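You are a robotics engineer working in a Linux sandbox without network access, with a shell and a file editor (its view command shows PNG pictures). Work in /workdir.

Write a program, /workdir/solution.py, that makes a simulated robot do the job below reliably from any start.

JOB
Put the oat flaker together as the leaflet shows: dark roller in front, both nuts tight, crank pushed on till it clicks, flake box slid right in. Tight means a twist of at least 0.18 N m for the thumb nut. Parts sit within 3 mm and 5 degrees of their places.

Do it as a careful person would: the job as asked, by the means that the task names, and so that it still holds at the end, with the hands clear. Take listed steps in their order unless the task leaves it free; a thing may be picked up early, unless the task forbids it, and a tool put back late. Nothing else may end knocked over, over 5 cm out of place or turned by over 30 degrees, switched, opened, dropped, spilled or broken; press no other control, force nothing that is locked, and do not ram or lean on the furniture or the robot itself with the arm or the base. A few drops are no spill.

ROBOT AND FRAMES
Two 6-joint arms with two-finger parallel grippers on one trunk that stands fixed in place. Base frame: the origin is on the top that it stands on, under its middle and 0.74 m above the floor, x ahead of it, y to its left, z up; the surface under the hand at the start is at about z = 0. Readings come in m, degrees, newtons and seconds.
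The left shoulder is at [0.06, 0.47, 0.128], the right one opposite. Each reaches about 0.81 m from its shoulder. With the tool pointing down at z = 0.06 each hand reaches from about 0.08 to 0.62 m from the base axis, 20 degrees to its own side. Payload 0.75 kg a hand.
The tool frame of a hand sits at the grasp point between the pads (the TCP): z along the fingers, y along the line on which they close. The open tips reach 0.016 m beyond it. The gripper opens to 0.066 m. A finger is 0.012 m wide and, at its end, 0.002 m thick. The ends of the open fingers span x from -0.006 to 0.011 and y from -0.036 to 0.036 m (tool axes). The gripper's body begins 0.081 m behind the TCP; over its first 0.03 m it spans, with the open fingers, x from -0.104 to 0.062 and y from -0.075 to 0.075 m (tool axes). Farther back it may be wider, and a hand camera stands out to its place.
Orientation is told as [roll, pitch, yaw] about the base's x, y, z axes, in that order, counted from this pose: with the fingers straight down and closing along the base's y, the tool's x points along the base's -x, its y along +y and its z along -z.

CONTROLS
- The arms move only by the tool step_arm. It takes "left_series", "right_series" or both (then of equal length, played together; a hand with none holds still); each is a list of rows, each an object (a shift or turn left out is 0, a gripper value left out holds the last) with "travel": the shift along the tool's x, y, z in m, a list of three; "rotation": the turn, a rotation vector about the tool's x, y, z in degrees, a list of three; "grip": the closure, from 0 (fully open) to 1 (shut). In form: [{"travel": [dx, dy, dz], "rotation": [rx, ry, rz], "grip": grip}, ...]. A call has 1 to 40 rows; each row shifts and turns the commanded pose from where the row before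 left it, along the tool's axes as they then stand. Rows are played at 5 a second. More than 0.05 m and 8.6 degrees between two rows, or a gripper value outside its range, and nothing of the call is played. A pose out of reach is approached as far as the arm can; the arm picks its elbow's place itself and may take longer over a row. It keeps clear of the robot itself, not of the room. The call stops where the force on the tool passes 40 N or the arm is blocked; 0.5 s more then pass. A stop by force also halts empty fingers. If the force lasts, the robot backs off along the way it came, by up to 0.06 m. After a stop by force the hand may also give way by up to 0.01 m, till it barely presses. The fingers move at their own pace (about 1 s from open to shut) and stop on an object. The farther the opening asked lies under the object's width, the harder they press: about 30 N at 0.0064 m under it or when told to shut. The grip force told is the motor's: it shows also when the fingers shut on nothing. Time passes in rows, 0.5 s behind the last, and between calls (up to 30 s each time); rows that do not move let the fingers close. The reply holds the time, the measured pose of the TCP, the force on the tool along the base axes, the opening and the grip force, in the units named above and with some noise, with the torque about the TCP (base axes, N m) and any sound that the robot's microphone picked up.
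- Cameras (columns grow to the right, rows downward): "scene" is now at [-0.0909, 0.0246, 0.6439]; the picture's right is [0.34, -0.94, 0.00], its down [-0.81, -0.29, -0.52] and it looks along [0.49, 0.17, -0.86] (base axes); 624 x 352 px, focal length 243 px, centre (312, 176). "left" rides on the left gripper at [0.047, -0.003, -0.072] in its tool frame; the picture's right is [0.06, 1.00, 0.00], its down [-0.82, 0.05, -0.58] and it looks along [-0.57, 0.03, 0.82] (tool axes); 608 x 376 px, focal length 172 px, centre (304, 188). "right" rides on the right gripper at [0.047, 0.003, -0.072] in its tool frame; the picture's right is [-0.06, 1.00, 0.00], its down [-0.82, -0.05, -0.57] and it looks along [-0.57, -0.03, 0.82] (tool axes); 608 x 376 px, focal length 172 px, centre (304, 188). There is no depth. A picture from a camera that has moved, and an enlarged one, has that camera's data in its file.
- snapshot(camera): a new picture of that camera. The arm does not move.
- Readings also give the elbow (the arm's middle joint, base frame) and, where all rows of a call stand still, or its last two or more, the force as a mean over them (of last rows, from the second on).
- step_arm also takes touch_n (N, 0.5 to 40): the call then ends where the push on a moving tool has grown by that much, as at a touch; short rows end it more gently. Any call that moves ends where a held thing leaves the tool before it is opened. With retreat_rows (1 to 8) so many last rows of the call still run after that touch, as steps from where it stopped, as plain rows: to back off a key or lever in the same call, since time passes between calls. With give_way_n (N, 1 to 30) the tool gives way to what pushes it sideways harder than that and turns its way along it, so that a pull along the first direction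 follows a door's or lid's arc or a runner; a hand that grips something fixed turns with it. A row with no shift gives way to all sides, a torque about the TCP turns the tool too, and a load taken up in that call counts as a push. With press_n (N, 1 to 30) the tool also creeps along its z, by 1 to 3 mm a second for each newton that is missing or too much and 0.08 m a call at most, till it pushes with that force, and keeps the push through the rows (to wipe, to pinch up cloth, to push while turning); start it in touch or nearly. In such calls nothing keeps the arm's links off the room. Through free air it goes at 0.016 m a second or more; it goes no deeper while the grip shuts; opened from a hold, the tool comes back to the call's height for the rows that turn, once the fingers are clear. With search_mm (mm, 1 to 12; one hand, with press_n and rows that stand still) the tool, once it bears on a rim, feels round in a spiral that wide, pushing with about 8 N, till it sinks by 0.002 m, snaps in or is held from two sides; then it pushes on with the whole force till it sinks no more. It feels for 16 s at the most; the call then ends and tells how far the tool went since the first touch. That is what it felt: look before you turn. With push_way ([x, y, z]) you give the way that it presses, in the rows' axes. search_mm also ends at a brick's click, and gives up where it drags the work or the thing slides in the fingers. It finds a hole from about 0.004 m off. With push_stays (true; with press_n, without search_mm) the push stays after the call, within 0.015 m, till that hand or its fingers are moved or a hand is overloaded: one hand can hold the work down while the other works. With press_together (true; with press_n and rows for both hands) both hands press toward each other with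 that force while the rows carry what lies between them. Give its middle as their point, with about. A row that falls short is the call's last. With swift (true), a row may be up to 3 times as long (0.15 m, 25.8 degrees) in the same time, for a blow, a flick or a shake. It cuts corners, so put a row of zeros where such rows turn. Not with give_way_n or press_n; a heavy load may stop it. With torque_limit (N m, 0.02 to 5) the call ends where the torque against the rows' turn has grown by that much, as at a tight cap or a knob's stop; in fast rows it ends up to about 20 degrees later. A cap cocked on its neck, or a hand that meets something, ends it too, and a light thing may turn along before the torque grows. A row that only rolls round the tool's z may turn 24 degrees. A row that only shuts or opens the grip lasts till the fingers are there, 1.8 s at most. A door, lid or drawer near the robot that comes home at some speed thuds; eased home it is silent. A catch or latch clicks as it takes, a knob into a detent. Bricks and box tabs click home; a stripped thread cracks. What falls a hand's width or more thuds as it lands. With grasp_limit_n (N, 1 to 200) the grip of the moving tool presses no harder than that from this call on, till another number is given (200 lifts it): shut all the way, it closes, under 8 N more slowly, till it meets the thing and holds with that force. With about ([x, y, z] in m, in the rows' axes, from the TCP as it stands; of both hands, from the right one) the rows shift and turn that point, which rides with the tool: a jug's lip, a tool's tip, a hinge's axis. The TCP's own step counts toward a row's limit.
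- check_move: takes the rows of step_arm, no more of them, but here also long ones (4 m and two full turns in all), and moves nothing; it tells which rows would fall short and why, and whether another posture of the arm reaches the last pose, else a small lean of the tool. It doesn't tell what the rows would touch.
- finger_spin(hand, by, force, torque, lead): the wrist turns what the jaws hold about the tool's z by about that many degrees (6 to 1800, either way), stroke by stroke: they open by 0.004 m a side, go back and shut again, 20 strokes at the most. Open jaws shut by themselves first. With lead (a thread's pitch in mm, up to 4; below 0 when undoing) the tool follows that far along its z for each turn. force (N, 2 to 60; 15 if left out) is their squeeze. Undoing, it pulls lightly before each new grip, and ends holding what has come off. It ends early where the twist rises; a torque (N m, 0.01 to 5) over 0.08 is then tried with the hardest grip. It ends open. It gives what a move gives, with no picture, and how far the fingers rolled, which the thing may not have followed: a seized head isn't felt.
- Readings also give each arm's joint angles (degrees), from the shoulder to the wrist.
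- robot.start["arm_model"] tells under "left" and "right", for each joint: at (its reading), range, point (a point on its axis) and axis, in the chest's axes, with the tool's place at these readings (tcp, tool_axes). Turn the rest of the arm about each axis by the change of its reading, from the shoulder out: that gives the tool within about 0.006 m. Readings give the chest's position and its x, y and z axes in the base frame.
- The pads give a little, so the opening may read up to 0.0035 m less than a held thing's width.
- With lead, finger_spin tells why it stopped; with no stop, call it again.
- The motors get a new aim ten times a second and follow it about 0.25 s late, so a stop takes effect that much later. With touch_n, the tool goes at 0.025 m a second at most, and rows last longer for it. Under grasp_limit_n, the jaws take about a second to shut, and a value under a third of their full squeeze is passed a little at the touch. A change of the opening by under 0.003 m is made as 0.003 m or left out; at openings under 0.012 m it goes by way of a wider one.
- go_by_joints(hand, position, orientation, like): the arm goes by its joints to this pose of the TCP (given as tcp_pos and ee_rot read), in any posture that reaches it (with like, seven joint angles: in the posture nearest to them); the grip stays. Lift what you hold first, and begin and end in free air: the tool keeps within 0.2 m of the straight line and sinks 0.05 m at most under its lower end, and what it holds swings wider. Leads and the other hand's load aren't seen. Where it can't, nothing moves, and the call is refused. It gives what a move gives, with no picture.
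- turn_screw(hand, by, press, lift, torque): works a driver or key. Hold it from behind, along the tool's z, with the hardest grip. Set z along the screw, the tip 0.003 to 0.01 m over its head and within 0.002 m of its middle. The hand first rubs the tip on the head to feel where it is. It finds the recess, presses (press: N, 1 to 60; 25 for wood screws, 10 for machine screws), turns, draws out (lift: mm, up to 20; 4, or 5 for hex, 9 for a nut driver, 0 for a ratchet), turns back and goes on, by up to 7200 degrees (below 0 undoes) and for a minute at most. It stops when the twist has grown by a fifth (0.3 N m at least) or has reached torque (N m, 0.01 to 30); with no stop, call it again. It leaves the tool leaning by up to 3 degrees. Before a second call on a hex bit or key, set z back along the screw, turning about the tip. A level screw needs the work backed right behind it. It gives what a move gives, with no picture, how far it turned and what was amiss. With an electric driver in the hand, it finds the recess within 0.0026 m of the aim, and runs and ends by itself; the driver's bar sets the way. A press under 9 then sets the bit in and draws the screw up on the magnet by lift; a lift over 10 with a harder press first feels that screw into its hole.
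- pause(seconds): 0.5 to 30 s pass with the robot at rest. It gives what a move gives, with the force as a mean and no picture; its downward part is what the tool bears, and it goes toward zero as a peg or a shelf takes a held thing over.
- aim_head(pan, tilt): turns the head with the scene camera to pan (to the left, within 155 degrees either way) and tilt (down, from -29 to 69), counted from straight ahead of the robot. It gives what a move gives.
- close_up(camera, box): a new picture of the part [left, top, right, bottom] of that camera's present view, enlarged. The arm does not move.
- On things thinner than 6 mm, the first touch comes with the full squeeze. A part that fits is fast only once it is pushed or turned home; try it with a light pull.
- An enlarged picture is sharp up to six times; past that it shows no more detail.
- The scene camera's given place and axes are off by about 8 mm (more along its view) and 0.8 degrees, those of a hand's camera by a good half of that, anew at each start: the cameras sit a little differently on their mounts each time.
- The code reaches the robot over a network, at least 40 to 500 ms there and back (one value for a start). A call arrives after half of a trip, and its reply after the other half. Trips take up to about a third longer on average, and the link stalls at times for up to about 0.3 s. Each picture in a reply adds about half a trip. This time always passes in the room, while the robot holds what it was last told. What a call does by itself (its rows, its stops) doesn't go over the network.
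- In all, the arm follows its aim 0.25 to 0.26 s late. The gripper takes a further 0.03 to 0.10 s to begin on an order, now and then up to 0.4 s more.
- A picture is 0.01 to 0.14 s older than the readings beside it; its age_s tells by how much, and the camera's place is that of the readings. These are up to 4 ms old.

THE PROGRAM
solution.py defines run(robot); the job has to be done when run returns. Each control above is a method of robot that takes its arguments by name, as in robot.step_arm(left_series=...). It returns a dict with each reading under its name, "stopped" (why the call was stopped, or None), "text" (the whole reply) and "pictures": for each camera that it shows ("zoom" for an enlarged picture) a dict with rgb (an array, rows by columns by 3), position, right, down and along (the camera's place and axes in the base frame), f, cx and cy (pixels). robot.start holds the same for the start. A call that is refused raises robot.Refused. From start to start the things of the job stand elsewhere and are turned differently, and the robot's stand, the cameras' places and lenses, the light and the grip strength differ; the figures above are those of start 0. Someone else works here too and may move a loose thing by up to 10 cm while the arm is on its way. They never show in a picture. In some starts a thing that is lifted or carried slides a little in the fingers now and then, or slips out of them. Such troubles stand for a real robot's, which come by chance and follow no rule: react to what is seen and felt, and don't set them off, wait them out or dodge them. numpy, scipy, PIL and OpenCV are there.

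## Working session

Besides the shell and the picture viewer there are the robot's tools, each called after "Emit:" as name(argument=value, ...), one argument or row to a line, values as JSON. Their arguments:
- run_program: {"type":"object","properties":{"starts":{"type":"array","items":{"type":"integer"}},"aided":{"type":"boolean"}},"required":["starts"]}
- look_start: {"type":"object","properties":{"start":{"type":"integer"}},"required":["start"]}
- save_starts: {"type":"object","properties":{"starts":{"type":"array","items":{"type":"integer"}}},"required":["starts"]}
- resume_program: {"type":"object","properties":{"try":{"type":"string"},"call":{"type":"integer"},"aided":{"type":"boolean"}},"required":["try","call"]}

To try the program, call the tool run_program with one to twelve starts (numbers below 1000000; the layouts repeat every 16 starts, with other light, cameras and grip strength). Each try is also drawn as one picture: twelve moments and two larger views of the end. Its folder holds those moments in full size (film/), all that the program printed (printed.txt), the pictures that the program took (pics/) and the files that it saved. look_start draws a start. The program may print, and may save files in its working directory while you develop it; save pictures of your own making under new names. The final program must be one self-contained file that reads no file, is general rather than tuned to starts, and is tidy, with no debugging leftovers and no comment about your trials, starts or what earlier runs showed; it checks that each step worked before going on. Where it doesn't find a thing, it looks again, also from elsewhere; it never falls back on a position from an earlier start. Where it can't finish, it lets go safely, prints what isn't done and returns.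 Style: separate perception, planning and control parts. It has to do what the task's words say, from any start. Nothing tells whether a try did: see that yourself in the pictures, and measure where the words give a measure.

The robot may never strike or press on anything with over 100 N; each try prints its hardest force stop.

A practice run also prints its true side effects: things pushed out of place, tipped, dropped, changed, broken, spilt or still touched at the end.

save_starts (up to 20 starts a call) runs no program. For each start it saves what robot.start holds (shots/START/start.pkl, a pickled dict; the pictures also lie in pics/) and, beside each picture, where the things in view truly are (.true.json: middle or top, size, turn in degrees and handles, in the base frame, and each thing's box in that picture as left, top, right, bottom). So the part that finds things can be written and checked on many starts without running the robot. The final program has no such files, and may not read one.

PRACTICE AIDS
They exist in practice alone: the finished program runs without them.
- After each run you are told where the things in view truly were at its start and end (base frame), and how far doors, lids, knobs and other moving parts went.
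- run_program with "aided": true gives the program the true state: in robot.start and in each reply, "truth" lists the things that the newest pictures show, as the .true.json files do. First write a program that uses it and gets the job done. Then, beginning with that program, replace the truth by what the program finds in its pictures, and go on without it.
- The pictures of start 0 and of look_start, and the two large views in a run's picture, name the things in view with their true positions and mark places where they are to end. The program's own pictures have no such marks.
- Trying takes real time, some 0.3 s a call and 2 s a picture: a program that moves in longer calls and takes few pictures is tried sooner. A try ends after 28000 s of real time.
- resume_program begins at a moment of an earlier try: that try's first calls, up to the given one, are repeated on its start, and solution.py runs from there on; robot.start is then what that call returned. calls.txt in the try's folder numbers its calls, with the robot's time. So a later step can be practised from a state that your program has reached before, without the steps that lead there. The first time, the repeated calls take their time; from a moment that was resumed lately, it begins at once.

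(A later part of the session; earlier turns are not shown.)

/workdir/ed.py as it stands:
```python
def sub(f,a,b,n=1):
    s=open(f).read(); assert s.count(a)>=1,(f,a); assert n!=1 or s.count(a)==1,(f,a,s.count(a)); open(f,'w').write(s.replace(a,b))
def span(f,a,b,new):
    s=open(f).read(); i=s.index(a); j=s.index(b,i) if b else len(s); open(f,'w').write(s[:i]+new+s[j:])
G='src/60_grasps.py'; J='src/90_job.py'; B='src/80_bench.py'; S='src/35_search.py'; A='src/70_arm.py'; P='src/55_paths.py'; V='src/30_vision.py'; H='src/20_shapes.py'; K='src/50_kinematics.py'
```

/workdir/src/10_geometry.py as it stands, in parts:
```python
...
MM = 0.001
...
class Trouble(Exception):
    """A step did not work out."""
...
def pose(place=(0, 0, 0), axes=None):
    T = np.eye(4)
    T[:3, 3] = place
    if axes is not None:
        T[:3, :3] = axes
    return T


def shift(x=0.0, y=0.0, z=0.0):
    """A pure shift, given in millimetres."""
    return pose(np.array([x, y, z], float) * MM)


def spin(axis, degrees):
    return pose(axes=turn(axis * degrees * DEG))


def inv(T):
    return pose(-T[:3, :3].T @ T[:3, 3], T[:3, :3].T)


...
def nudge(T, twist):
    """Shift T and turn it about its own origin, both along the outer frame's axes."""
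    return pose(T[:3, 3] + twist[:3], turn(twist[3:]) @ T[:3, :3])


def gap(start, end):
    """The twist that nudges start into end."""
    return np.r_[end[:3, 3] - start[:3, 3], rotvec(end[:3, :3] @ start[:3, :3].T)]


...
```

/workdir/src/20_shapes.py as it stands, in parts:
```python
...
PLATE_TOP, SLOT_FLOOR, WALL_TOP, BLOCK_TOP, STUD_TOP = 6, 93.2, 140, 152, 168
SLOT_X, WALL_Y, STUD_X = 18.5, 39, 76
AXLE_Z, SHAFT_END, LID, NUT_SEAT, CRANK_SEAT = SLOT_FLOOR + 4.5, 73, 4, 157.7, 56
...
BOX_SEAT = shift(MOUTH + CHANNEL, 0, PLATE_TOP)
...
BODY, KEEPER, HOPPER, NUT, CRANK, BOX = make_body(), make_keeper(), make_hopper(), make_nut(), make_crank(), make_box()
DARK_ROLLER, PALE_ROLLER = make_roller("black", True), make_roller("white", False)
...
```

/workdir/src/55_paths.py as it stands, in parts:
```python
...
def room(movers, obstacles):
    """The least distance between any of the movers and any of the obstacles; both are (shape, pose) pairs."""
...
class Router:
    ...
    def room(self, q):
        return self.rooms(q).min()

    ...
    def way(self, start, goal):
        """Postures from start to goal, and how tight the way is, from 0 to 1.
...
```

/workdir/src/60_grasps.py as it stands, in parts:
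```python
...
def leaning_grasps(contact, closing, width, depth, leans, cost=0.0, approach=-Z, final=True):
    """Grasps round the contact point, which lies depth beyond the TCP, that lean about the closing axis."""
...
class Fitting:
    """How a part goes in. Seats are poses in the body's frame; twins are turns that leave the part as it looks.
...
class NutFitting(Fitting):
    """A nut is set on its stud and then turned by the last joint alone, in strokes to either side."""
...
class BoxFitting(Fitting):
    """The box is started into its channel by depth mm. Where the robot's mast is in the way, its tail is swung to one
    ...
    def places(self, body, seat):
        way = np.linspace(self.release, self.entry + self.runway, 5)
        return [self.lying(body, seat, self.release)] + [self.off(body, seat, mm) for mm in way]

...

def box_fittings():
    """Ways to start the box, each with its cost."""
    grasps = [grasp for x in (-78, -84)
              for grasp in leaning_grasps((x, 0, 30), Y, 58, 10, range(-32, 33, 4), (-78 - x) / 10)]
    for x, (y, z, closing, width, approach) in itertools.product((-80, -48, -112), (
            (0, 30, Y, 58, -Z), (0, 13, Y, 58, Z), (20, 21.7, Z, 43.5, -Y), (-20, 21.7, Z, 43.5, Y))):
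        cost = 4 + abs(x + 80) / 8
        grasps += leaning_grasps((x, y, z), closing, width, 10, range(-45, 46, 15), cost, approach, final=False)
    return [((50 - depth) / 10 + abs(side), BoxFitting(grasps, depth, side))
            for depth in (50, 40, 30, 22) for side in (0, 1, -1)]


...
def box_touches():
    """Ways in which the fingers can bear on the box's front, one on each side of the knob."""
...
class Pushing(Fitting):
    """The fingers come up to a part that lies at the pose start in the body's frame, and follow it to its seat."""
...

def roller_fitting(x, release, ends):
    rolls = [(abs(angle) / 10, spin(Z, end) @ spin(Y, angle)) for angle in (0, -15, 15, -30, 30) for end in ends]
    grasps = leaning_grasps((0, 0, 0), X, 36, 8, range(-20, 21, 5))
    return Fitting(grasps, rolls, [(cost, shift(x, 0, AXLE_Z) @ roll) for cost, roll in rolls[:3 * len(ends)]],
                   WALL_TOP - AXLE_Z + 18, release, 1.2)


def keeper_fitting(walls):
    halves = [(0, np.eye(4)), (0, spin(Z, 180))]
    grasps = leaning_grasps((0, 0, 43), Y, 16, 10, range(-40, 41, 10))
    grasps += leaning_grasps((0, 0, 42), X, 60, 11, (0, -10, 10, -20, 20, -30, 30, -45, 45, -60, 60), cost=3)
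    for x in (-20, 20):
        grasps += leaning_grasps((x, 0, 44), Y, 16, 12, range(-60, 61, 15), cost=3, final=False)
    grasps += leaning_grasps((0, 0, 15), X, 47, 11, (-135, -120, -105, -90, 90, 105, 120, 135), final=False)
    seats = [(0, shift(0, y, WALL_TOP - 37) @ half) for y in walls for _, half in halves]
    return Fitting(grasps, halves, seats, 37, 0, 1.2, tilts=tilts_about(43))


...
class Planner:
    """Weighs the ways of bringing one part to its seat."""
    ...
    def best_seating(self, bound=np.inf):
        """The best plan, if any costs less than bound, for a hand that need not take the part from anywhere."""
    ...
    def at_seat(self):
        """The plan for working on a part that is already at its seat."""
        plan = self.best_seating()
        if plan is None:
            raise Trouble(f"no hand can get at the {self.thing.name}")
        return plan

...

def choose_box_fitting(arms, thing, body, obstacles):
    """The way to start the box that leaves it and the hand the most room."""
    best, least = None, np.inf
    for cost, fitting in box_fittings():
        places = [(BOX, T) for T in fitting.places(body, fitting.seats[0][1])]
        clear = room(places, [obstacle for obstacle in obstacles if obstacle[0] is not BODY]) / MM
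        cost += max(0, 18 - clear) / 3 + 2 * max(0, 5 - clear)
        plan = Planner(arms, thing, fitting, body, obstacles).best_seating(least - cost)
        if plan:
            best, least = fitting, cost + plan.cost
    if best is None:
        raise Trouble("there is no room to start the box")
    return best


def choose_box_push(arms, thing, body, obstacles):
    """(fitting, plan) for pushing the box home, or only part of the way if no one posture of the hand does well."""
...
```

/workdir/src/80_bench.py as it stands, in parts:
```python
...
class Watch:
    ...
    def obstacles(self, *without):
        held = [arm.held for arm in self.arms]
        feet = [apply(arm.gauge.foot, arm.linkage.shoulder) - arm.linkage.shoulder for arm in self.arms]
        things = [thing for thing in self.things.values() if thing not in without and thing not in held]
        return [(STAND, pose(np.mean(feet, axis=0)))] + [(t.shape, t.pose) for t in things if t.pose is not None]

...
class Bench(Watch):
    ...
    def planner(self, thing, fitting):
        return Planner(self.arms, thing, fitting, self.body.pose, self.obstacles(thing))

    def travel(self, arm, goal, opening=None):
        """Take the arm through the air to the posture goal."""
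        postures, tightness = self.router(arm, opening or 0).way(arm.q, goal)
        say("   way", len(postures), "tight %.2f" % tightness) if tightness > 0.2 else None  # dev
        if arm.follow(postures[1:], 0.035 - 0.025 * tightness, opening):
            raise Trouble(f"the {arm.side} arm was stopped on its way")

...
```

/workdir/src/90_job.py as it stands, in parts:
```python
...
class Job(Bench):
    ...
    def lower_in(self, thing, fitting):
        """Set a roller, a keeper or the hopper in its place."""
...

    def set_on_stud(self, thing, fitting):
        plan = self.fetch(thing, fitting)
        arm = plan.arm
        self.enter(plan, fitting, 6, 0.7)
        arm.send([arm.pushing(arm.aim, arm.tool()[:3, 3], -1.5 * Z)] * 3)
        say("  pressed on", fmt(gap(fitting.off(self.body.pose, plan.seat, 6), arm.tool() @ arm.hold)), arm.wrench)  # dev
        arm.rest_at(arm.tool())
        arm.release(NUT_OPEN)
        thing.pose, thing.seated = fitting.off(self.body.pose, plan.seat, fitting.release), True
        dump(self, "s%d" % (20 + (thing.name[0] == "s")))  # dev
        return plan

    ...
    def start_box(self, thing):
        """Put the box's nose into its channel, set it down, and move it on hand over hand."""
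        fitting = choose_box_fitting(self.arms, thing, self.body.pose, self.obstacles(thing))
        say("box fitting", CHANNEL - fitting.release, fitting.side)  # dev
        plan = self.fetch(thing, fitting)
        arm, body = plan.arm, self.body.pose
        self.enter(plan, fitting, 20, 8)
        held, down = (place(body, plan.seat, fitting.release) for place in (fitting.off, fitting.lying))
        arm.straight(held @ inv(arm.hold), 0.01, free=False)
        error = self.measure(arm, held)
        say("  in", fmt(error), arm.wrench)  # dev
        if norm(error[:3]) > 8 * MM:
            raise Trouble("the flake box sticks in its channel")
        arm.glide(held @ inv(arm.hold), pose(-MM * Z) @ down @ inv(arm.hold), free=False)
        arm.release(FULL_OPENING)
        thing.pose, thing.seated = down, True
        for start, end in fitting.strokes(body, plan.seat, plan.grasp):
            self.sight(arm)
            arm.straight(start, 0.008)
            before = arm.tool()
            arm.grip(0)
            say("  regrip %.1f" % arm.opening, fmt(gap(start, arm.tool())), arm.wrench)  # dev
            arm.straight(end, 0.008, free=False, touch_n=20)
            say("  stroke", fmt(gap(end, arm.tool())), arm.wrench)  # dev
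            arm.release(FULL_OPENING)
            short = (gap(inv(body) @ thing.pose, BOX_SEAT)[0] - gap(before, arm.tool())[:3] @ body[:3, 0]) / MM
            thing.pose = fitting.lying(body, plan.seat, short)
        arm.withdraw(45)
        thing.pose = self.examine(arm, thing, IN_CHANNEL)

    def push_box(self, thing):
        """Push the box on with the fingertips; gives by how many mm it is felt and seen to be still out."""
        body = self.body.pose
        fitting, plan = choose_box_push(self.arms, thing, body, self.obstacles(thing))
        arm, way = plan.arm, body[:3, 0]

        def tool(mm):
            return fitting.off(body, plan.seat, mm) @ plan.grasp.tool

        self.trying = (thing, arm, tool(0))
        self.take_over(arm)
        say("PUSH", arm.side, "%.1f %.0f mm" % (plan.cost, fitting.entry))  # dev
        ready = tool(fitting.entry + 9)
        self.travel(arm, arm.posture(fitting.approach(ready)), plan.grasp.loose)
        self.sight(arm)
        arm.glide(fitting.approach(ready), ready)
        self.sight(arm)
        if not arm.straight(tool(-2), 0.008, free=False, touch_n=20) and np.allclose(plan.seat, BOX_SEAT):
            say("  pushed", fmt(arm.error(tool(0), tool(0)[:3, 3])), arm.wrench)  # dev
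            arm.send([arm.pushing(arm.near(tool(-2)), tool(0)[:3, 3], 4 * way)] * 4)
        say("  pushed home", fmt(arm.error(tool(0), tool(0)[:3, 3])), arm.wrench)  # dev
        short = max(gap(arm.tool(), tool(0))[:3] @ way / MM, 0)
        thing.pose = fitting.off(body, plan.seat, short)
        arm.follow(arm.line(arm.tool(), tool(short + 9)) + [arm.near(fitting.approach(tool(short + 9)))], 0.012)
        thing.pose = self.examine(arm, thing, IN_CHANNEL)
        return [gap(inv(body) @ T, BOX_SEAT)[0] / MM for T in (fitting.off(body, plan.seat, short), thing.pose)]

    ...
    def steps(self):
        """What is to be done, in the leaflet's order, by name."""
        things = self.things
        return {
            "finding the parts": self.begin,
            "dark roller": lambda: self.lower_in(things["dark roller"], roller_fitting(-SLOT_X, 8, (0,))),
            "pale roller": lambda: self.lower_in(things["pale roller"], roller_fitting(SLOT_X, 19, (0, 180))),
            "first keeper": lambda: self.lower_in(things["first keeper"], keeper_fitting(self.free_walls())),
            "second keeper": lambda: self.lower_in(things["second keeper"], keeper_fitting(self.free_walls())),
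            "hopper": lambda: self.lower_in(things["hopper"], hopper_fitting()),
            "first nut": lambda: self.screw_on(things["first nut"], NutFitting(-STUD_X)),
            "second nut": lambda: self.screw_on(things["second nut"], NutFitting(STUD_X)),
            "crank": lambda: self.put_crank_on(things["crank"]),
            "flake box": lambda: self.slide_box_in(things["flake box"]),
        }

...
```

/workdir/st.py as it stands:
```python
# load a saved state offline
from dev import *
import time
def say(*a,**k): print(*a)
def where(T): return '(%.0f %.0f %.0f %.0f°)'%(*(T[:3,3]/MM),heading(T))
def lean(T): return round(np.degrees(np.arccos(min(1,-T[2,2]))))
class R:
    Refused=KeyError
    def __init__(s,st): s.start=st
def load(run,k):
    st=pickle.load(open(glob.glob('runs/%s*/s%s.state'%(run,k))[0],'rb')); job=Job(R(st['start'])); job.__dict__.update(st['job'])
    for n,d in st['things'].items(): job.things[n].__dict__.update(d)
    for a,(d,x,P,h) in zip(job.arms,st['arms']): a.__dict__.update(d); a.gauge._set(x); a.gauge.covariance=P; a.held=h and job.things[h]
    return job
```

```bash
cd /workdir && python - <<'EOF'
from ed import *
span(G,'def choose_box_fitting(',None,'''def choose_fitting(options, arms, thing, body, obstacles):
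    """(fitting, plan) for the one of the options, which are (cost, fitting), that a hand can carry out best."""
    best, least = None, np.inf
    for cost, fitting in options:
        plan = Planner(arms, thing, fitting, body, obstacles).best_seating(least - cost)
        if plan:
            best, least = (fitting, plan), cost + plan.cost
    if best is None:
        raise Trouble(f"no hand can put in the {thing.name}")
    return best
''')
sub(G,'''def box_fittings():
    """Ways to start the box, each with its cost."""
''','''def box_starts(body, obstacles):
    """Ways to start the box, each with its cost: for a short start, and for passing close to other things."""
''')
sub(G,'''    return [((50 - depth) / 10 + abs(side), BoxFitting(grasps, depth, side))
            for depth in (50, 40, 30, 22) for side in (0, 1, -1)]
''','''    others = [obstacle for obstacle in obstacles if obstacle[0] is not BODY]
    for depth, side in itertools.product((50, 40, 30, 22), (0, 1, -1)):
        fitting = BoxFitting(grasps, depth, side)
        clear = room([(BOX, T) for T in fitting.places(body, BOX_SEAT)], others) / MM
        yield (50 - depth) / 10 + abs(side) + max(0, 18 - clear) / 3 + 2 * max(0, 5 - clear), fitting
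''')
span(G,'def roller_fitting(x, release, ends):','def keeper_fitting','''def box_pushes(start):
    """Ways to push the box from the pose start in the body's frame, each with its cost: home, or part of the way."""
    rest, strokes = gap(start, BOX_SEAT), ((3, 45), (3.5, 30), (4.5, 20), (6, 13), (9, 7))
    parts = [(0, 1)] + [(cost, mm * MM / rest[0]) for cost, mm in strokes if mm * MM < rest[0]]
    return [(cost, Pushing(box_touches(), start, nudge(start, rest * part))) for cost, part in parts]


def roller_fittings(x, releases, ends):
    """Ways to put a roller in, each with its cost. Let go higher up in its slots, it leaves the hand more room."""
    rolls = [(abs(angle) / 10, spin(Z, end) @ spin(Y, angle)) for angle in (0, -15, 15, -30, 30) for end in ends]
    grasps = leaning_grasps((0, 0, 0), X, 36, 8, range(-20, 21, 5))
    seats = [(cost, shift(x, 0, AXLE_Z) @ roll) for cost, roll in rolls[:3 * len(ends)]]
    return [(cost, Fitting(grasps, rolls, seats, WALL_TOP - AXLE_Z + 18, mm, 1.2)) for cost, mm in releases]


''')
sub(B,'''    def travel(self, arm, goal, opening=None):''','''    def choose(self, thing, options):
        return choose_fitting(options, self.arms, thing, self.body.pose, self.obstacles(thing))

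    def travel(self, arm, goal, opening=None):''')
sub(J,'''        fitting = choose_box_fitting(self.arms, thing, self.body.pose, self.obstacles(thing))
''','''        fitting, _ = self.choose(thing, box_starts(self.body.pose, self.obstacles(thing)))
''')
sub(J,'''        fitting, plan = choose_box_push(self.arms, thing, body, self.obstacles(thing))
''','''        fitting, plan = self.choose(thing, box_pushes(inv(body) @ thing.pose))
''')
sub(J,'''    def set_on_stud(self, thing, fitting):''','''    def put_roller_in(self, thing):
        if thing.shape is DARK_ROLLER:
            options = roller_fittings(-SLOT_X, ((0, 8), (6, 19), (12, 25)), (0,))
        else:
            options = roller_fittings(SLOT_X, ((0, 19), (14, 25)), (0, 180))
        self.lower_in(thing, self.choose(thing, options)[0])

    def set_on_stud(self, thing, fitting):''')
sub(J,'''self.lower_in(things["dark roller"], roller_fitting(-SLOT_X, 8, (0,))),''','''self.put_roller_in(things["dark roller"]),''')
sub(J,'''self.lower_in(things["pale roller"], roller_fitting(SLOT_X, 19, (0, 180))),''','''self.put_roller_in(things["pale roller"]),''')
sub(J,'''        self.lower_in(thing, self.choose(thing, options)[0])
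''','''        fitting, _ = self.choose(thing, options)
        say("release", fitting.release)  # dev
        self.lower_in(thing, fitting)
''')
EOF
cat > x_r1.py <<'EOF'
_seating=Planner.seating
def seating(self,arm,grasp):
    far=self.thing.shape in (DARK_ROLLER,PALE_ROLLER) or self.thing.name=='second nut'
    return (np.inf,None) if far and arm.side=='left' else _seating(self,arm,grasp)
Planner.seating=seating
EOF
cat > q21.py <<'EOF'
from st import *
exec(open('x_r1.py').read())
for bx,by in [(320,50),(320,40)]:
    job=load('053_start67',2); d=pose(np.array([bx,by,0])*MM-job.body.pose[:3,3]*[1,1,0])
    for t in job.things.values():
        if t.pose is not None: t.pose=d@t.pose
    t=job.things['dark roller']
    try:
        f,p=job.choose(t,roller_fittings(-SLOT_X, ((0, 8), (6, 19), (12, 25)), (0,))); print(f.release,p.arm.side,p.cost,lean(p.grasp.tool))
        f,p=job.choose(job.things['pale roller'],roller_fittings(SLOT_X, ((0, 19), (14, 25)), (0,180))); print(f.release,p.arm.side,p.cost,lean(p.grasp.tool))
    except Trouble as e: print(e)
    job.things['hopper'].pose=job.body.pose@shift(z=BLOCK_TOP)
    try: p=job.planner(job.things['second nut'],NutFitting(STUD_X)).at_seat(); print(p.cost,lean(p.grasp.tool))
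    except Trouble as e: print(e)
EOF
timeout 500 python q21.py
```

```text
25 right 6.90098261624286 15
19 right 14.957837377271458 20
26.140613562012934 36
25 right 5.6504057375526 10
19 right 14.29932055179699 20
22.117471604141322 32
```

```bash
cd /workdir; cat build.sh final.sh; cat x_r1.py; wc -l src/*.py; ls runs | tail -5
```

```text
#!/bin/bash
# build.sh LAST [run step] ; env X=extra file
cd /workdir
cat src/*.py x_dev.py $X > solution.py
if [ -n "$2" ]; then echo "RESUME=('$2',$3)"; grep "CHECKPOINT s$3" runs/$2/log.txt >&2; else echo "RESUME=None"; fi >> solution.py
echo "LAST=$1" >> solution.py
python -c "import ast;ast.parse(open('solution.py').read())"
#!/bin/bash
cd /workdir
cat src/*.py | grep -v '# dev$' > solution.py
python - <<'PY'
import re,ast
s=open('solution.py').read()
s=re.sub(r'\n+(# ={20,}\n# [A-Z])',r'\n\n\n\1',s)
open('solution.py','w').write(s); ast.parse(s); print(len(s.split('\n')),'lines')
PY
_seating=Planner.seating
def seating(self,arm,grasp):
    far=self.thing.shape in (DARK_ROLLER,PALE_ROLLER) or self.thing.name=='second nut'
    return (np.inf,None) if far and arm.side=='left' else _seating(self,arm,grasp)
Planner.seating=seating
     6 src/00_head.py
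    98 src/10_geometry.py
   253 src/20_shapes.py
   297 src/30_vision.py
   175 src/35_search.py
   128 src/50_kinematics.py
   139 src/55_paths.py
   425 src/60_grasps.py
   191 src/70_arm.py
   396 src/80_bench.py
   424 src/90_job.py
  2532 total
055_start66
055_start67
055_start69
055_start79
056_start69
```

```bash
cd /workdir; cat src/90_job.py
```

```text
# ======================================================================================
# Control: the steps of the leaflet
# ======================================================================================

ATTEMPTS, NUT_OPEN, WRIST_FRICTION = 8, 32, 0.05
SEATED = {DARK_ROLLER: spread([4, 4, 7], 5), PALE_ROLLER: spread([4, 4, 7], 5), KEEPER: spread([4.5, 2, 7], 4),
          HOPPER: spread(3, 2)}
IN_CHANNEL = spread([4, 1.5, 0.3], [0.3, 0.3, 1])


class Job(Bench):

    def __init__(self, robot):
        super().__init__(robot)
        self.setbacks = (Trouble, robot.Refused, ValueError, cv2.error)
        self.gazes = itertools.cycle([dict(pan=0, tilt=58), dict(pan=15, tilt=62), dict(pan=-15, tilt=54)])

    def begin(self):
        """Take the arms out of the head's view and find all that it can see."""
        for arm in self.arms:
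            arm.follow([arm.parking])
        self.robot.aim_head(**next(self.gazes))
        self.find_body()
        wide = self.picture(None)
        self.find_leaflet(wide)
        dark, pale = rollers = self.things["dark roller"], self.things["pale roller"]
        for thing in rollers:
            self.search(thing, None, wide)
        if dark.pose is not None and pale.pose is not None:
            middle = (dark.pose + pale.pose)[:3, 3] / 2
            self.things["roller rest"].pose = pose(middle * [1, 1, 0]) @ spin(Z, heading(pale.pose))
        for thing in self.loose():
            if thing not in rollers:
                self.search(thing, None, wide)

    def measure(self, arm, goal):
        """The twist from the pose goal to the pose that the held thing is seen to have."""
        self.check_hold(arm, self.sight(arm))
        if arm.held.shape is HOPPER:
            self.oversee(arm)
        return gap(goal, arm.tool() @ arm.hold)

    def enter(self, plan, fitting, depth, enough):
        """Line the held part up with its seat and start it in by depth mm, or at least by enough.

        The aim leads by what earlier attempts have missed by; where one was on the mark, the next probes beside it."""
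        arm, entry, runway = plan.arm, fitting.entry, fitting.runway

        def off(mm):
            return fitting.off(self.body.pose, plan.seat, entry + mm)

        def tool(mm, aside=0 * Z):
            return pose(aside) @ off(mm) @ inv(arm.hold)

        way = self.body.pose[:3, :3] @ fitting.way
        self.trying = (arm.held, arm, fitting.tools(self.body.pose, plan.seat, plan.grasp)[0])
        self.travel(arm, arm.posture(tool(runway + 2)))
        self.measure(arm, off(runway + 2))
        probes, lead = probing(way, 12), 0 * Z
        for _ in range(12):
            aside = probes[0] + lead
            for _ in range(3):
                arm.glide(tool(runway, aside), tool(5, aside))
                error = self.measure(arm, pose(aside) @ off(5))
                say("  hover", fmt(error))  # dev
                if norm(np.cross(error[:3], way)) < fitting.play * MM and norm(error[3:]) < 1.5 * DEG:
                    break
            arm.way_out = way
            if arm.held.shape is CRANK:
                arm.press(-way, 6)
            elif arm.held.shape is BOX:
                arm.straight(tool(-depth, aside), 0.008, free=False, touch_n=15)
            else:
                arm.glide(tool(14, aside), tool(-depth, aside), free=False)
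            error = self.measure(arm, off(0))[:3]
            say("  peck", 12 - len(probes), np.round(error / MM, 1), "aside", np.round(aside / MM, 1), arm.wrench)  # dev
            if error @ way < -enough * MM:
                return
            miss = error - way * (error @ way) - probes[0]
            lead = np.clip(lead - 0.6 * miss, -3 * MM, 3 * MM)
            if norm(miss) < 1.3 * fitting.play * MM:
                probes.pop(0)
        raise Trouble(f"the {arm.held.name} does not go in")

    def sits(self, thing, seats):
        middle = pose(thing.shape.middle)
        place = inv(self.body.pose) @ thing.pose @ middle
        return any(np.all(np.abs(gap(seat @ middle, place)) < SEATED[thing.shape]) for seat in seats)

    def bring_down(self, arm, goal):
        """Lower the held part the last of the way. Nothing guides a keeper across its wall, so the aim leads there."""
        across, lead = self.body.pose[:3, 1], 0
        tolerance = np.array([2, 0.9 if arm.held.shape is KEEPER else 1.3, 4]) * MM
        for _ in range(5 if arm.held.shape is KEEPER else 3):
            arm.glide(*(pose(lead * across + mm * MM * Z) @ goal @ inv(arm.hold) for mm in (14, -2)), free=False)
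            error = carry(goal[:3, 3], apply(goal, arm.held.shape.middle))[:3] @ self.measure(arm, goal)
            say("  down", np.round(error / MM, 1), "lead %.1f" % (lead / MM), arm.wrench)  # dev
            if np.all(np.abs(error) < tolerance):
                break
            lead = np.clip(lead - 0.7 * error @ across, -3 * MM, 3 * MM)

    def lower_in(self, thing, fitting):
        """Set a roller, a keeper or the hopper in its place."""
        body, square = self.body.pose, [seat for cost, seat in fitting.seats if cost == 0]
        if self.reclaim(thing, [fitting.off(body, seat, mm) for seat in square for mm in (0, fitting.entry / 2)]):
            rolled = [seat @ spin(Y, rotvec(inv(body @ seat) @ thing.pose)[1] / DEG * thing.rolls) for seat in square]
            thing.seated = self.sits(thing, rolled)
        if thing.seated:
            return
        plan = self.fetch(thing, fitting)
        arm, seat = plan.arm, fitting.off(body, plan.seat, 0)
        self.enter(plan, fitting, *((9, 3.6) if thing.shape is HOPPER else (22, 9)))
        self.bring_down(arm, fitting.off(body, plan.seat, fitting.release))
        arm.release(plan.grasp.loose)
        thing.pose = seat
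        arm.withdraw(max(35, fitting.entry - fitting.release + 10))
        thing.pose = self.examine(arm, thing, spread(2, 2))
        if not self.sits(thing, [plan.seat]):
            raise Trouble(f"the {thing.name} does not sit right")
        thing.pose, thing.seated = seat, True

    def put_roller_in(self, thing):
        if thing.shape is DARK_ROLLER:
            options = roller_fittings(-SLOT_X, ((0, 8), (6, 19), (12, 25)), (0,))
        else:
            options = roller_fittings(SLOT_X, ((0, 19), (14, 25)), (0, 180))
        fitting, _ = self.choose(thing, options)
        say("release", fitting.release)  # dev
        self.lower_in(thing, fitting)

    def set_on_stud(self, thing, fitting):
        plan = self.fetch(thing, fitting)
        arm = plan.arm
        self.enter(plan, fitting, 6, 0.7)
        arm.send([arm.pushing(arm.aim, arm.tool()[:3, 3], -1.5 * Z)] * 3)
        say("  pressed on", fmt(gap(fitting.off(self.body.pose, plan.seat, 6), arm.tool() @ arm.hold)), arm.wrench)  # dev
        arm.rest_at(arm.tool())
        arm.release(NUT_OPEN)
        thing.pose, thing.seated = fitting.off(self.body.pose, plan.seat, fitting.release), True
        dump(self, "s%d" % (20 + (thing.name[0] == "s")))  # dev
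        return plan

    def return_to_nut(self, thing, fitting):
        plan = self.planner(thing, fitting).at_seat()
        thing.pose = fitting.off(self.body.pose, plan.seat, (inv(self.body.pose) @ thing.pose)[2, 3] / MM - NUT_SEAT)
        self.trying = (thing, plan.arm, thing.pose @ plan.grasp.tool)
        self.take_over(plan.arm)
        self.travel(plan.arm, plan.arm.posture(backed(thing.pose @ plan.grasp.tool, 30)), NUT_OPEN)
        return plan

    def screw_on(self, thing, fitting):
        places = [fitting.off(self.body.pose, fitting.seats[0][1], mm) for mm in (fitting.release, 0)]
        if self.reclaim(thing, places):
            thing.seated = norm(gap(places[0], thing.pose)[:2]) < 2.5 * MM
        plan = self.return_to_nut(thing, fitting) if thing.seated else self.set_on_stud(thing, fitting)
        arm, grasp, half = plan.arm, plan.grasp, fitting.stroke(plan.grasp)
        self.tighten(arm, thing, grasp, half, self.run_down(arm, thing, grasp, half))
        arm.withdraw(45)

    def over_nut(self, arm, tool, angle):
        """The aim that keeps the fingers round the nut, with the tool turned by angle from the pose tool."""
        turn_now = rotvec(inv(tool) @ arm.tool())[2] / DEG
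        error = arm.error(tool @ spin(Z, turn_now), apply(tool, np.array([PAD_X, 0, 10]) * MM))
        goal = arm.near(tool @ spin(Z, angle))
        if norm(error[:2]) > 5 * MM or not -5 * MM < error[2] < 3.5 * MM:
            say("  regain", fmt(error))  # dev
            arm.grip(NUT_OPEN + 2)
            arm.glide(backed(tool, 25), backed(tool, 2))
            arm.rest_at(tool)
            return goal
        lead = np.clip(arm.aim - arm.q + 0.15 * (goal - arm.q), -PLAY - 0.2 * DEG, PLAY + 0.2 * DEG)
        return np.r_[(arm.q + lead)[:5], goal[5]]

    def stroke(self, arm, start, opening, degrees):
        """Open the fingers, go to the aim start, shut them to the opening and turn."""
        rolls = np.linspace(arm.aim[5], start[5], 2 + int(abs(arm.aim[5] - start[5]) / (23.5 * DEG)))
        back = [arm.aim] + [np.r_[start[:5], roll] for roll in rolls] + [start]
        on = [arm.rolled(start, part * degrees) for part in (0, 0.5, 1, 1, 1)]
        if arm.send(back + on, [NUT_OPEN] + [None] * (len(back) - 1) + [opening]):
            arm.grip(NUT_OPEN + 2)
        say("   stroke", "%.2f" % arm.twist(), "w %.1f" % arm.opening, fmt(gap(self._t @ spin(Z, self._s), arm.tool())))  # dev

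    def run_down(self, arm, thing, grasp, half):
        """Turn a nut in light strokes till it drags; gives the twist with which a free stroke ends."""
        heights, twists, widths = [], [], []
        for count in range(int(15 * 180 / half)):
            if count % (12 if not heights or heights[-1] > 1.8 else 4) == 0:
                arm.grip(NUT_OPEN)
                heights.append(self.nut_height(arm, thing))
                if heights[-1] < 0.5 or 1.5 > heights[-1] > min(heights[:-1], default=np.inf) - 0.1:
                    break
            tool = thing.pose @ grasp.tool
            self._t, self._s = tool, half  # dev
            self.stroke(arm, self.over_nut(arm, tool, -half), 21, 2 * half)
            twists.append(arm.twist())
            widths.append(arm.opening)
            if heights[-1] < 1.5 and (twists[-1] > np.median(twists) + 0.09 or arm.opening > np.median(widths) + 0.6):
                break
        else:
            raise Trouble(f"the {thing.name} does not run down")
        return np.median(twists) if len(twists) > 5 else 0.1

    def tighten(self, arm, thing, grasp, half, idle):
        """Turn a nut with the hardest grip till it resists enough.

        The twist that is read holds the wrist's friction, and the push of leaning pads, which grows along a stroke."""
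        tool, firm = thing.pose @ grasp.tool, 0
        for _ in range(20):
            self._t, self._s = tool, -half  # dev
            self.stroke(arm, self.over_nut(arm, tool, -half), 0, 0)
            peak = 0
            for _ in range(int(2 * half / 3.5)):
                arm.send([arm.rolled(arm.aim, 3.5)] * 3)
                part = rotvec(inv(tool) @ arm.tool())[2] / DEG / half
                peak = max(peak, arm.twist() - WRIST_FRICTION - max(0, idle - WRIST_FRICTION) * (part + abs(part) / 2))
                say("   firm %.2f w %.1f part %.2f peak %.2f" % (arm.twist(), arm.opening, part, peak))  # dev
                if peak > 0.3:
                    break
            arm.send([arm.aim] * 3, [NUT_OPEN])
            say("   opened %.2f" % arm.twist())  # dev
            peak -= max(0, arm.twist() - 2 * WRIST_FRICTION)
            firm += 3 if peak > 0.27 else peak > 0.2
            if firm >= 3 and self.nut_height(arm, thing) < 1.2:
                return
        raise Trouble(f"the {thing.name} does not get tight")

    def put_crank_on(self, thing):
        """Hang the crank on its shaft, let it swing down, and push it home."""
        fitting, body = crank_fitting(), self.body.pose
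        hanging = [body @ crank_hanging(mm) for mm in (2, 8, 14)]
        self.reclaim(thing, hanging)
        if not thing.seated:
            plan = self.fetch(thing, fitting)
            for arm in self.arms:
                arm.clicked = False
            self.enter(plan, fitting, 19, 15)
            plan.arm.release(plan.grasp.loose)
            self.robot.pause(seconds=1.5)
            plan.arm.grip(plan.grasp.wide)
            thing.pose, thing.seated = hanging[0], True
            plan.arm.withdraw(45, body[:3, :3] @ [0, -0.17, 0.98])
            dump(self, "s45")  # dev
        if not any(arm.clicked for arm in self.arms):
            self.snap_on(thing, crank_pushing(), hanging)

    def snap_on(self, thing, fitting, hanging):
        """Push the crank with shut fingertips, harder and harder, till it clicks. Askew, it would only jam."""
        plan = self.planner(thing, fitting).at_seat()
        arm, way = plan.arm, self.body.pose[:3, 1]

        def tool(mm):
            return fitting.off(self.body.pose, plan.seat, mm) @ plan.grasp.tool

        self.trying = (thing, arm, tool(fitting.release))
        self.take_over(arm)
        self.travel(arm, arm.posture(tool(35)), 0)
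        seen = self.examine(arm, thing, spread([1, 3, 1], [4, 6, 4]), hanging[1:])
        if norm(apply(seen, HUB_BACK) - apply(hanging[0], HUB_BACK)) > 7.5 * MM:
            thing.pose, thing.seated = seen, False
            raise Mishap("the crank hangs askew on its shaft")
        hub = apply(self.body.pose @ plan.seat, HUB_BACK)
        for _ in range(3):
            arm.glide(tool(28), tool(12))
            self.sight(arm)
            error = arm.error(tool(12), hub)
            say("  at hub", fmt(error))  # dev
            if norm(np.cross(error[:3], way)) < 1.5 * MM:
                break
        arm.glide(tool(20), tool(-1), free=False)
        for force in range(3, 31, 3):
            aim = arm.pushing(arm.near(tool(-1)), hub, force * way)
            stop = arm.send(between(arm.linkage, [arm.aim, aim], 0.004, DEG) + [aim] * 2)
            error = arm.error(tool(0), hub)
            say("  push", force, fmt(error), arm.wrench)  # dev
            if stop or arm.clicked or norm(np.cross(error[:3], way)) > 9 * MM:
                break
        arm.send(between(arm.linkage, [arm.aim, arm.near(tool(0))], 0.006, DEG))
        arm.straight(tool(35))
        if not arm.clicked:
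            raise Trouble("the crank has not clicked")

    def start_box(self, thing):
        """Put the box's nose into its channel, set it down, and move it on hand over hand."""
        fitting, _ = self.choose(thing, box_starts(self.body.pose, self.obstacles(thing)))
        say("box fitting", CHANNEL - fitting.release, fitting.side)  # dev
        plan = self.fetch(thing, fitting)
        arm, body = plan.arm, self.body.pose
        self.enter(plan, fitting, 20, 8)
        held, down = (place(body, plan.seat, fitting.release) for place in (fitting.off, fitting.lying))
        arm.straight(held @ inv(arm.hold), 0.01, free=False)
        error = self.measure(arm, held)
        say("  in", fmt(error), arm.wrench)  # dev
        if norm(error[:3]) > 8 * MM:
            raise Trouble("the flake box sticks in its channel")
        arm.glide(held @ inv(arm.hold), pose(-MM * Z) @ down @ inv(arm.hold), free=False)
        arm.release(FULL_OPENING)
        thing.pose, thing.seated = down, True
        for start, end in fitting.strokes(body, plan.seat, plan.grasp):
            self.sight(arm)
            arm.straight(start, 0.008)
            before = arm.tool()
            arm.grip(0)
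            say("  regrip %.1f" % arm.opening, fmt(gap(start, arm.tool())), arm.wrench)  # dev
            arm.straight(end, 0.008, free=False, touch_n=20)
            say("  stroke", fmt(gap(end, arm.tool())), arm.wrench)  # dev
            arm.release(FULL_OPENING)
            short = (gap(inv(body) @ thing.pose, BOX_SEAT)[0] - gap(before, arm.tool())[:3] @ body[:3, 0]) / MM
            thing.pose = fitting.lying(body, plan.seat, short)
        arm.withdraw(45)
        thing.pose = self.examine(arm, thing, IN_CHANNEL)

    def push_box(self, thing):
        """Push the box on with the fingertips; gives by how many mm it is felt and seen to be still out."""
        body = self.body.pose
        fitting, plan = self.choose(thing, box_pushes(inv(body) @ thing.pose))
        arm, way = plan.arm, body[:3, 0]

        def tool(mm):
            return fitting.off(body, plan.seat, mm) @ plan.grasp.tool

        self.trying = (thing, arm, tool(0))
        self.take_over(arm)
        say("PUSH", arm.side, "%.1f %.0f mm" % (plan.cost, fitting.entry))  # dev
        ready = tool(fitting.entry + 9)
        self.travel(arm, arm.posture(fitting.approach(ready)), plan.grasp.loose)
        self.sight(arm)
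        arm.glide(fitting.approach(ready), ready)
        self.sight(arm)
        if not arm.straight(tool(-2), 0.008, free=False, touch_n=20) and np.allclose(plan.seat, BOX_SEAT):
            say("  pushed", fmt(arm.error(tool(0), tool(0)[:3, 3])), arm.wrench)  # dev
            arm.send([arm.pushing(arm.near(tool(-2)), tool(0)[:3, 3], 4 * way)] * 4)
        say("  pushed home", fmt(arm.error(tool(0), tool(0)[:3, 3])), arm.wrench)  # dev
        short = max(gap(arm.tool(), tool(0))[:3] @ way / MM, 0)
        thing.pose = fitting.off(body, plan.seat, short)
        arm.follow(arm.line(arm.tool(), tool(short + 9)) + [arm.near(fitting.approach(tool(short + 9)))], 0.012)
        thing.pose = self.examine(arm, thing, IN_CHANNEL)
        return [gap(inv(body) @ T, BOX_SEAT)[0] / MM for T in (fitting.off(body, plan.seat, short), thing.pose)]

    def slide_box_in(self, thing):
        if self.reclaim(thing, [self.body.pose @ shift(-mm) @ BOX_SEAT for mm in range(130, -1, -13)]):
            thing.seated = True
        if not thing.seated:
            self.start_box(thing)
        before = np.inf
        for _ in range(9):
            felt, seen = self.push_box(thing)
            if felt < 5 and (seen < 1 or seen < 8 and before - felt < 1):
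                return
            before = felt
        raise Trouble("the flake box does not slide right in")

    def recover(self, arm):
        """Get the hand empty and clear of things."""
        if arm.held:
            arm.withdraw(45, arm.way_out)
            arm.way_out = Z
            self.put_down(arm, self.planner(arm.held, None).refuge(arm), min(arm.opening + 16, FULL_OPENING))
        if arm.opening > arm.asked + 1.5:
            arm.release(min(arm.opening + 8, FULL_OPENING))
        if self.router(arm).room(arm.q) < 0.02:
            arm.withdraw(50)

    def clear_hands(self):
        for arm, _ in itertools.product(self.arms, range(3)):
            with contextlib.suppress(*self.setbacks):
                self.recover(arm)

    def insist(self, step):
        """Do a step, and begin it anew where it goes wrong."""
        for left in range(ATTEMPTS - 1, -1, -1):
            try:
                self.trying = None
                if any(arm.held for arm in self.arms):
                    raise Mishap("a hand cannot set down what it holds")
                return step()
            except self.setbacks as trouble:
                say("TROUBLE", repr(trouble))  # dev
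                if self.trying and not isinstance(trouble, Mishap):
                    self.trying[0].failures.append(self.trying[1:])
                self.clear_hands()
                if not left:
                    raise

    def free_walls(self):
        keepers = [thing for thing in self.things.values() if thing.seated and thing.shape is KEEPER]
        taken = [(inv(self.body.pose) @ thing.pose)[1, 3] for thing in keepers]
        return [y for y in (WALL_Y, -WALL_Y) if all(y * other < 0 for other in taken)]

    def steps(self):
        """What is to be done, in the leaflet's order, by name."""
        things = self.things
        return {
            "finding the parts": self.begin,
            "dark roller": lambda: self.put_roller_in(things["dark roller"]),
            "pale roller": lambda: self.put_roller_in(things["pale roller"]),
            "first keeper": lambda: self.lower_in(things["first keeper"], keeper_fitting(self.free_walls())),
            "second keeper": lambda: self.lower_in(things["second keeper"], keeper_fitting(self.free_walls())),
            "hopper": lambda: self.lower_in(things["hopper"], hopper_fitting()),
            "first nut": lambda: self.screw_on(things["first nut"], NutFitting(-STUD_X)),
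            "second nut": lambda: self.screw_on(things["second nut"], NutFitting(STUD_X)),
            "crank": lambda: self.put_crank_on(things["crank"]),
            "flake box": lambda: self.slide_box_in(things["flake box"]),
        }

    def stand_back(self):
        for arm in self.arms:
            with contextlib.suppress(*self.setbacks):
                if not arm.held:
                    self.park(arm)


def run(robot):
    job = Job(robot)
    steps = job.steps()
    try:
        for name, step in list(steps.items()):
            job.insist(step)
            del steps[name]
        print("The oat flaker is put together.")
    except job.setbacks as trouble:
        print(f"Stopped because {trouble}. Not done: {', '.join(steps)}.")
    job.stand_back()
```

```bash
cd /workdir; cat x_dev.py; X=x_r1.py ./build.sh 7; tail -12 solution.py
```

```text
import pickle, os, time, traceback
np.set_printoptions(precision=2,suppress=True,linewidth=200)
_log=[]; _n=[0,0.0]; _last=[None]
def fmt(tw): return '[%5.1f %5.1f %5.1f |%5.2f %5.2f %5.2f]'%tuple(np.r_[tw[:3]/MM,tw[3:]/DEG])
def where(T): return '(%.0f %.0f %.0f %.0f°)'%(*(T[:3,3]/MM),heading(T))
def say(*a,level=0):
    s='%d %3.0f '%tuple(_n)+' '.join(map(str,a)); open('log.txt','a').write(s+'\n')
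def keep(pic,items,screens,again=False):
    if not again or _last[0] is None or _last[0][0] is not pic: _last[0]=(pic,cv2.resize(pic.rgb[:,:,::-1].astype(np.uint8),None,fx=2,fy=2,interpolation=cv2.INTER_CUBIC))
    im=_last[0][1]
    for sh,T in items:
        idx=visible_edges(pic,sh,T,screens,most=700)
        for u,v in (pic.project(apply(T,sh.points[idx]))+0.5)*2-0.5: cv2.circle(im,(int(round(u*16)),int(round(v*16))),11,(255,0,0) if sh is BODY else (0,0,255),-1,cv2.LINE_AA,4)
    cv2.imwrite('k%03d.jpg'%_n[0],im)
    pickle.dump(dict(rgb=pic.rgb.astype(np.uint8),camera=pic.camera,f=pic.f,cx=pic.cx+.5,cy=pic.cy+.5,tint=pic.tint,items=[(_name(s),T) for s,T in items],screens=[(_name(s),T,m) for s,T,m in screens]),open('k%03d%s.pkl'%(_n[0],'b'*again),'wb'))
def _name(s):
    for k,v in globals().items():
        if v is s: return k
    return round(s.pieces[0].corners[4:,1].min()*2000-.3)
class Proxy:
    def __init__(s,robot,start): s._r=robot; s.start=start; s.Refused=robot.Refused
    def __getattr__(s,name):
        def f(**k):
            r=getattr(s._r,name)(**k); _n[0]+=1
            if 'time_s' in r: _n[1]=r['time_s']
            extra=[l for l in r['text'].split('\n') if not l.startswith(('stops so far','time_s','left_','right_','chest','head pan','left joints','right joints'))] if name not in('snapshot','close_up') else [l for l in r['text'].split('\n') if any(w in l for w in('sound','heard','click','thud','micro'))]
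            if extra: say('   !!',name,' / '.join(extra))
            return r
        return f
def dump(job,name):
    st=dict(start=job.robot.start,n=list(_n),job={k:v for k,v in job.__dict__.items() if k not in('robot','arms','things','body','wide','trying','gazes','setbacks')},
        things={n:{k:v for k,v in t.__dict__.items() if k in('pose','seated','clues')}|({'plan':(job.arms.index(t.plan.arm),t.plan.grasp.__dict__,t.plan.twin,t.plan.seat)} if getattr(t,'plan',None) else {}) for n,t in job.things.items()},
        arms=[({k:v for k,v in a.__dict__.items() if k not in('robot','linkage','gauge','held')},a.gauge.state,a.gauge.covariance,a.held and a.held.name) for a in job.arms])
    pickle.dump(st,open(name+'.state','wb')); say('CHECKPOINT',name,'call',_n[0])
def restore(robot,path):
    st=pickle.load(open(path,'rb')); job=Job(Proxy(robot,st['start'])); job.__dict__.update(st['job']); _n[:]=st['n']
    for n,d in st['things'].items(): d.pop('plan',0); job.things[n].__dict__.update(d)
    for a,(d,x,P,h) in zip(job.arms,st['arms']): a.__dict__.update(d); a.gauge._set(x); a.gauge.covariance=P; a.held=h and job.things[h]
    for a in job.arms:
        a.clicked=getattr(a,'clicked',False)
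        if a.held and getattr(a,'taken',None) is None: a.taken=a.hold
    if path.endswith('038_start4/s8.state'): job.things['flake box'].pose=job.things['flake box'].pose@shift(75)
    job.picture(None)
    return job
def run(robot):
    if RESUME: job=restore(robot,'/workdir/runs/%s/s%d.state'%RESUME)
    else: job=Job(Proxy(robot,dict(robot.start)))
    try:
        for i,step in enumerate(job.steps().values()):
            if RESUME and i<={20:5,21:6,40:7,41:7,42:7,43:7,44:7,45:7}.get(RESUME[1],RESUME[1]) or i>LAST: continue
            job.insist(step); dump(job,'s%d'%i)
        if 'extra' in globals(): extra(job)
        elif LAST==9: job.stand_back()
    except Exception: 
        say(traceback.format_exc()); print(traceback.format_exc()[-150:])
            job.insist(step); dump(job,'s%d'%i)
        if 'extra' in globals(): extra(job)
        elif LAST==9: job.stand_back()
    except Exception: 
        say(traceback.format_exc()); print(traceback.format_exc()[-150:])
_seating=Planner.seating
def seating(self,arm,grasp):
    far=self.thing.shape in (DARK_ROLLER,PALE_ROLLER) or self.thing.name=='second nut'
    return (np.inf,None) if far and arm.side=='left' else _seating(self,arm,grasp)
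Planner.seating=seating
RESUME=None
LAST=7
```

Emit:
run_program(
  starts=[8,60,12],
)

```text
start 8: the program ran to its end; ended at 1057 s after 557 calls; force stops 0; side effects: none; picture: runs/057_start8/film.png
truly, at the start (base frame, m): dark drive roller middle [0.178, 0.282, 0.026], turned 173.0 degrees; pale roller middle [0.254, 0.281, 0.026], turned 173.0 degrees; bearing keeper middle [0.401, 0.173, 0.024], turned -179.0 degrees; bearing keeper middle [0.53, 0.025, 0.024], turned -119.0 degrees; hopper middle [0.48, -0.133, 0.028], turned -13.0 degrees; flake box middle [0.266, 0.456, 0.022], turned 121.0 degrees; thumb nut middle [0.231, -0.195, 0.007], turned -105.0 degrees; thumb nut middle [0.156, -0.234, 0.007], turned -45.0 degrees; crank middle [0.16, -0.089, 0.01], turned 27.0 degrees; roller rest middle [0.215, 0.286, 0.006], turned -97.0 degrees
truly, at the end (base frame, m): dark drive roller middle [0.301, 0.041, 0.098], turned -180.0 degrees; pale roller middle [0.339, 0.051, 0.098], turned -180.0 degrees; hopper middle [0.32, 0.049, 0.18], turned 90.0 degrees; flake box middle [0.266, 0.456, 0.022], turned 121.0 degrees; thumb nut middle [0.244, 0.05, 0.164], turned -52.0 degrees; thumb nut middle [0.396, 0.05, 0.164], turned -131.0 degrees; crank middle [0.16, -0.089, 0.01], turned 27.0 degrees; roller rest middle [0.215, 0.286, 0.006], turned -97.0 degrees; leaflet middle [0.57, 0.427, 0.133], turned -94.0 degrees

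start 60: the program ran to its end; ended at 1230 s after 609 calls; force stops 0; side effects: none; picture: runs/057_start60/film.png
truly, at the start (base frame, m): dark drive roller middle [0.153, 0.258, 0.026], turned 154.0 degrees; pale roller middle [0.225, 0.232, 0.026], turned 154.0 degrees; bearing keeper middle [0.368, 0.197, 0.024], turned 44.0 degrees; bearing keeper middle [0.492, 0.063, 0.024], turned 50.0 degrees; hopper middle [0.517, -0.07, 0.028], turned 54.0 degrees; flake box middle [0.357, 0.358, 0.022], turned 175.0 degrees; thumb nut middle [0.302, -0.122, 0.007], turned -67.0 degrees; thumb nut middle [0.388, -0.233, 0.007], turned -177.0 degrees; crank middle [0.148, -0.077, 0.01], turned -21.0 degrees; roller rest middle [0.189, 0.25, 0.006], turned -116.0 degrees; leaflet middle [0.62, 0.37, 0.133], turned -87.0 degrees
truly, at the end (base frame, m): dark drive roller middle [0.302, 0.041, 0.098], turned -180.0 degrees; pale roller middle [0.338, 0.051, 0.098], turned 0.0 degrees; hopper middle [0.321, 0.049, 0.18], turned -90.0 degrees; flake box middle [0.357, 0.358, 0.022], turned 175.0 degrees; thumb nut middle [0.244, 0.05, 0.164], turned -116.0 degrees; thumb nut middle [0.396, 0.05, 0.164], turned 90.0 degrees; crank middle [0.148, -0.077, 0.01], turned -21.0 degrees; roller rest middle [0.19, 0.249, 0.006], turned -116.0 degrees; leaflet middle [0.62, 0.37, 0.133], turned -87.0 degrees

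start 12: the program ran to its end; ended at 1515 s after 912 calls; force stops 0; side effects: none; picture: runs/057_start12/film.png
truly, at the start (base frame, m): dark drive roller middle [0.153, 0.258, 0.026], turned 154.0 degrees; pale roller middle [0.225, 0.232, 0.026], turned 154.0 degrees; bearing keeper middle [0.368, 0.197, 0.024], turned 44.0 degrees; bearing keeper middle [0.492, 0.063, 0.024], turned 50.0 degrees; hopper middle [0.517, -0.07, 0.028], turned 54.0 degrees; flake box middle [0.357, 0.358, 0.022], turned 175.0 degrees; thumb nut middle [0.302, -0.122, 0.007], turned -67.0 degrees; thumb nut middle [0.388, -0.233, 0.007], turned -177.0 degrees; crank middle [0.148, -0.077, 0.01], turned -21.0 degrees; roller rest middle [0.189, 0.25, 0.006], turned -116.0 degrees; leaflet middle [0.62, 0.37, 0.133], turned -87.0 degrees
truly, at the end (base frame, m): dark drive roller middle [0.302, 0.041, 0.098], turned -180.0 degrees; pale roller middle [0.338, 0.051, 0.098], turned 1.0 degrees; hopper middle [0.321, 0.05, 0.18], turned -90.0 degrees; flake box middle [0.357, 0.358, 0.022], turned 175.0 degrees; thumb nut middle [0.244, 0.05, 0.164], turned 121.0 degrees; thumb nut middle [0.396, 0.05, 0.164], turned -120.0 degrees; crank middle [0.148, -0.077, 0.01], turned -21.0 degrees; roller rest middle [0.189, 0.249, 0.006], turned -116.0 degrees; leaflet middle [0.62, 0.37, 0.133], turned -87.0 degrees
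```

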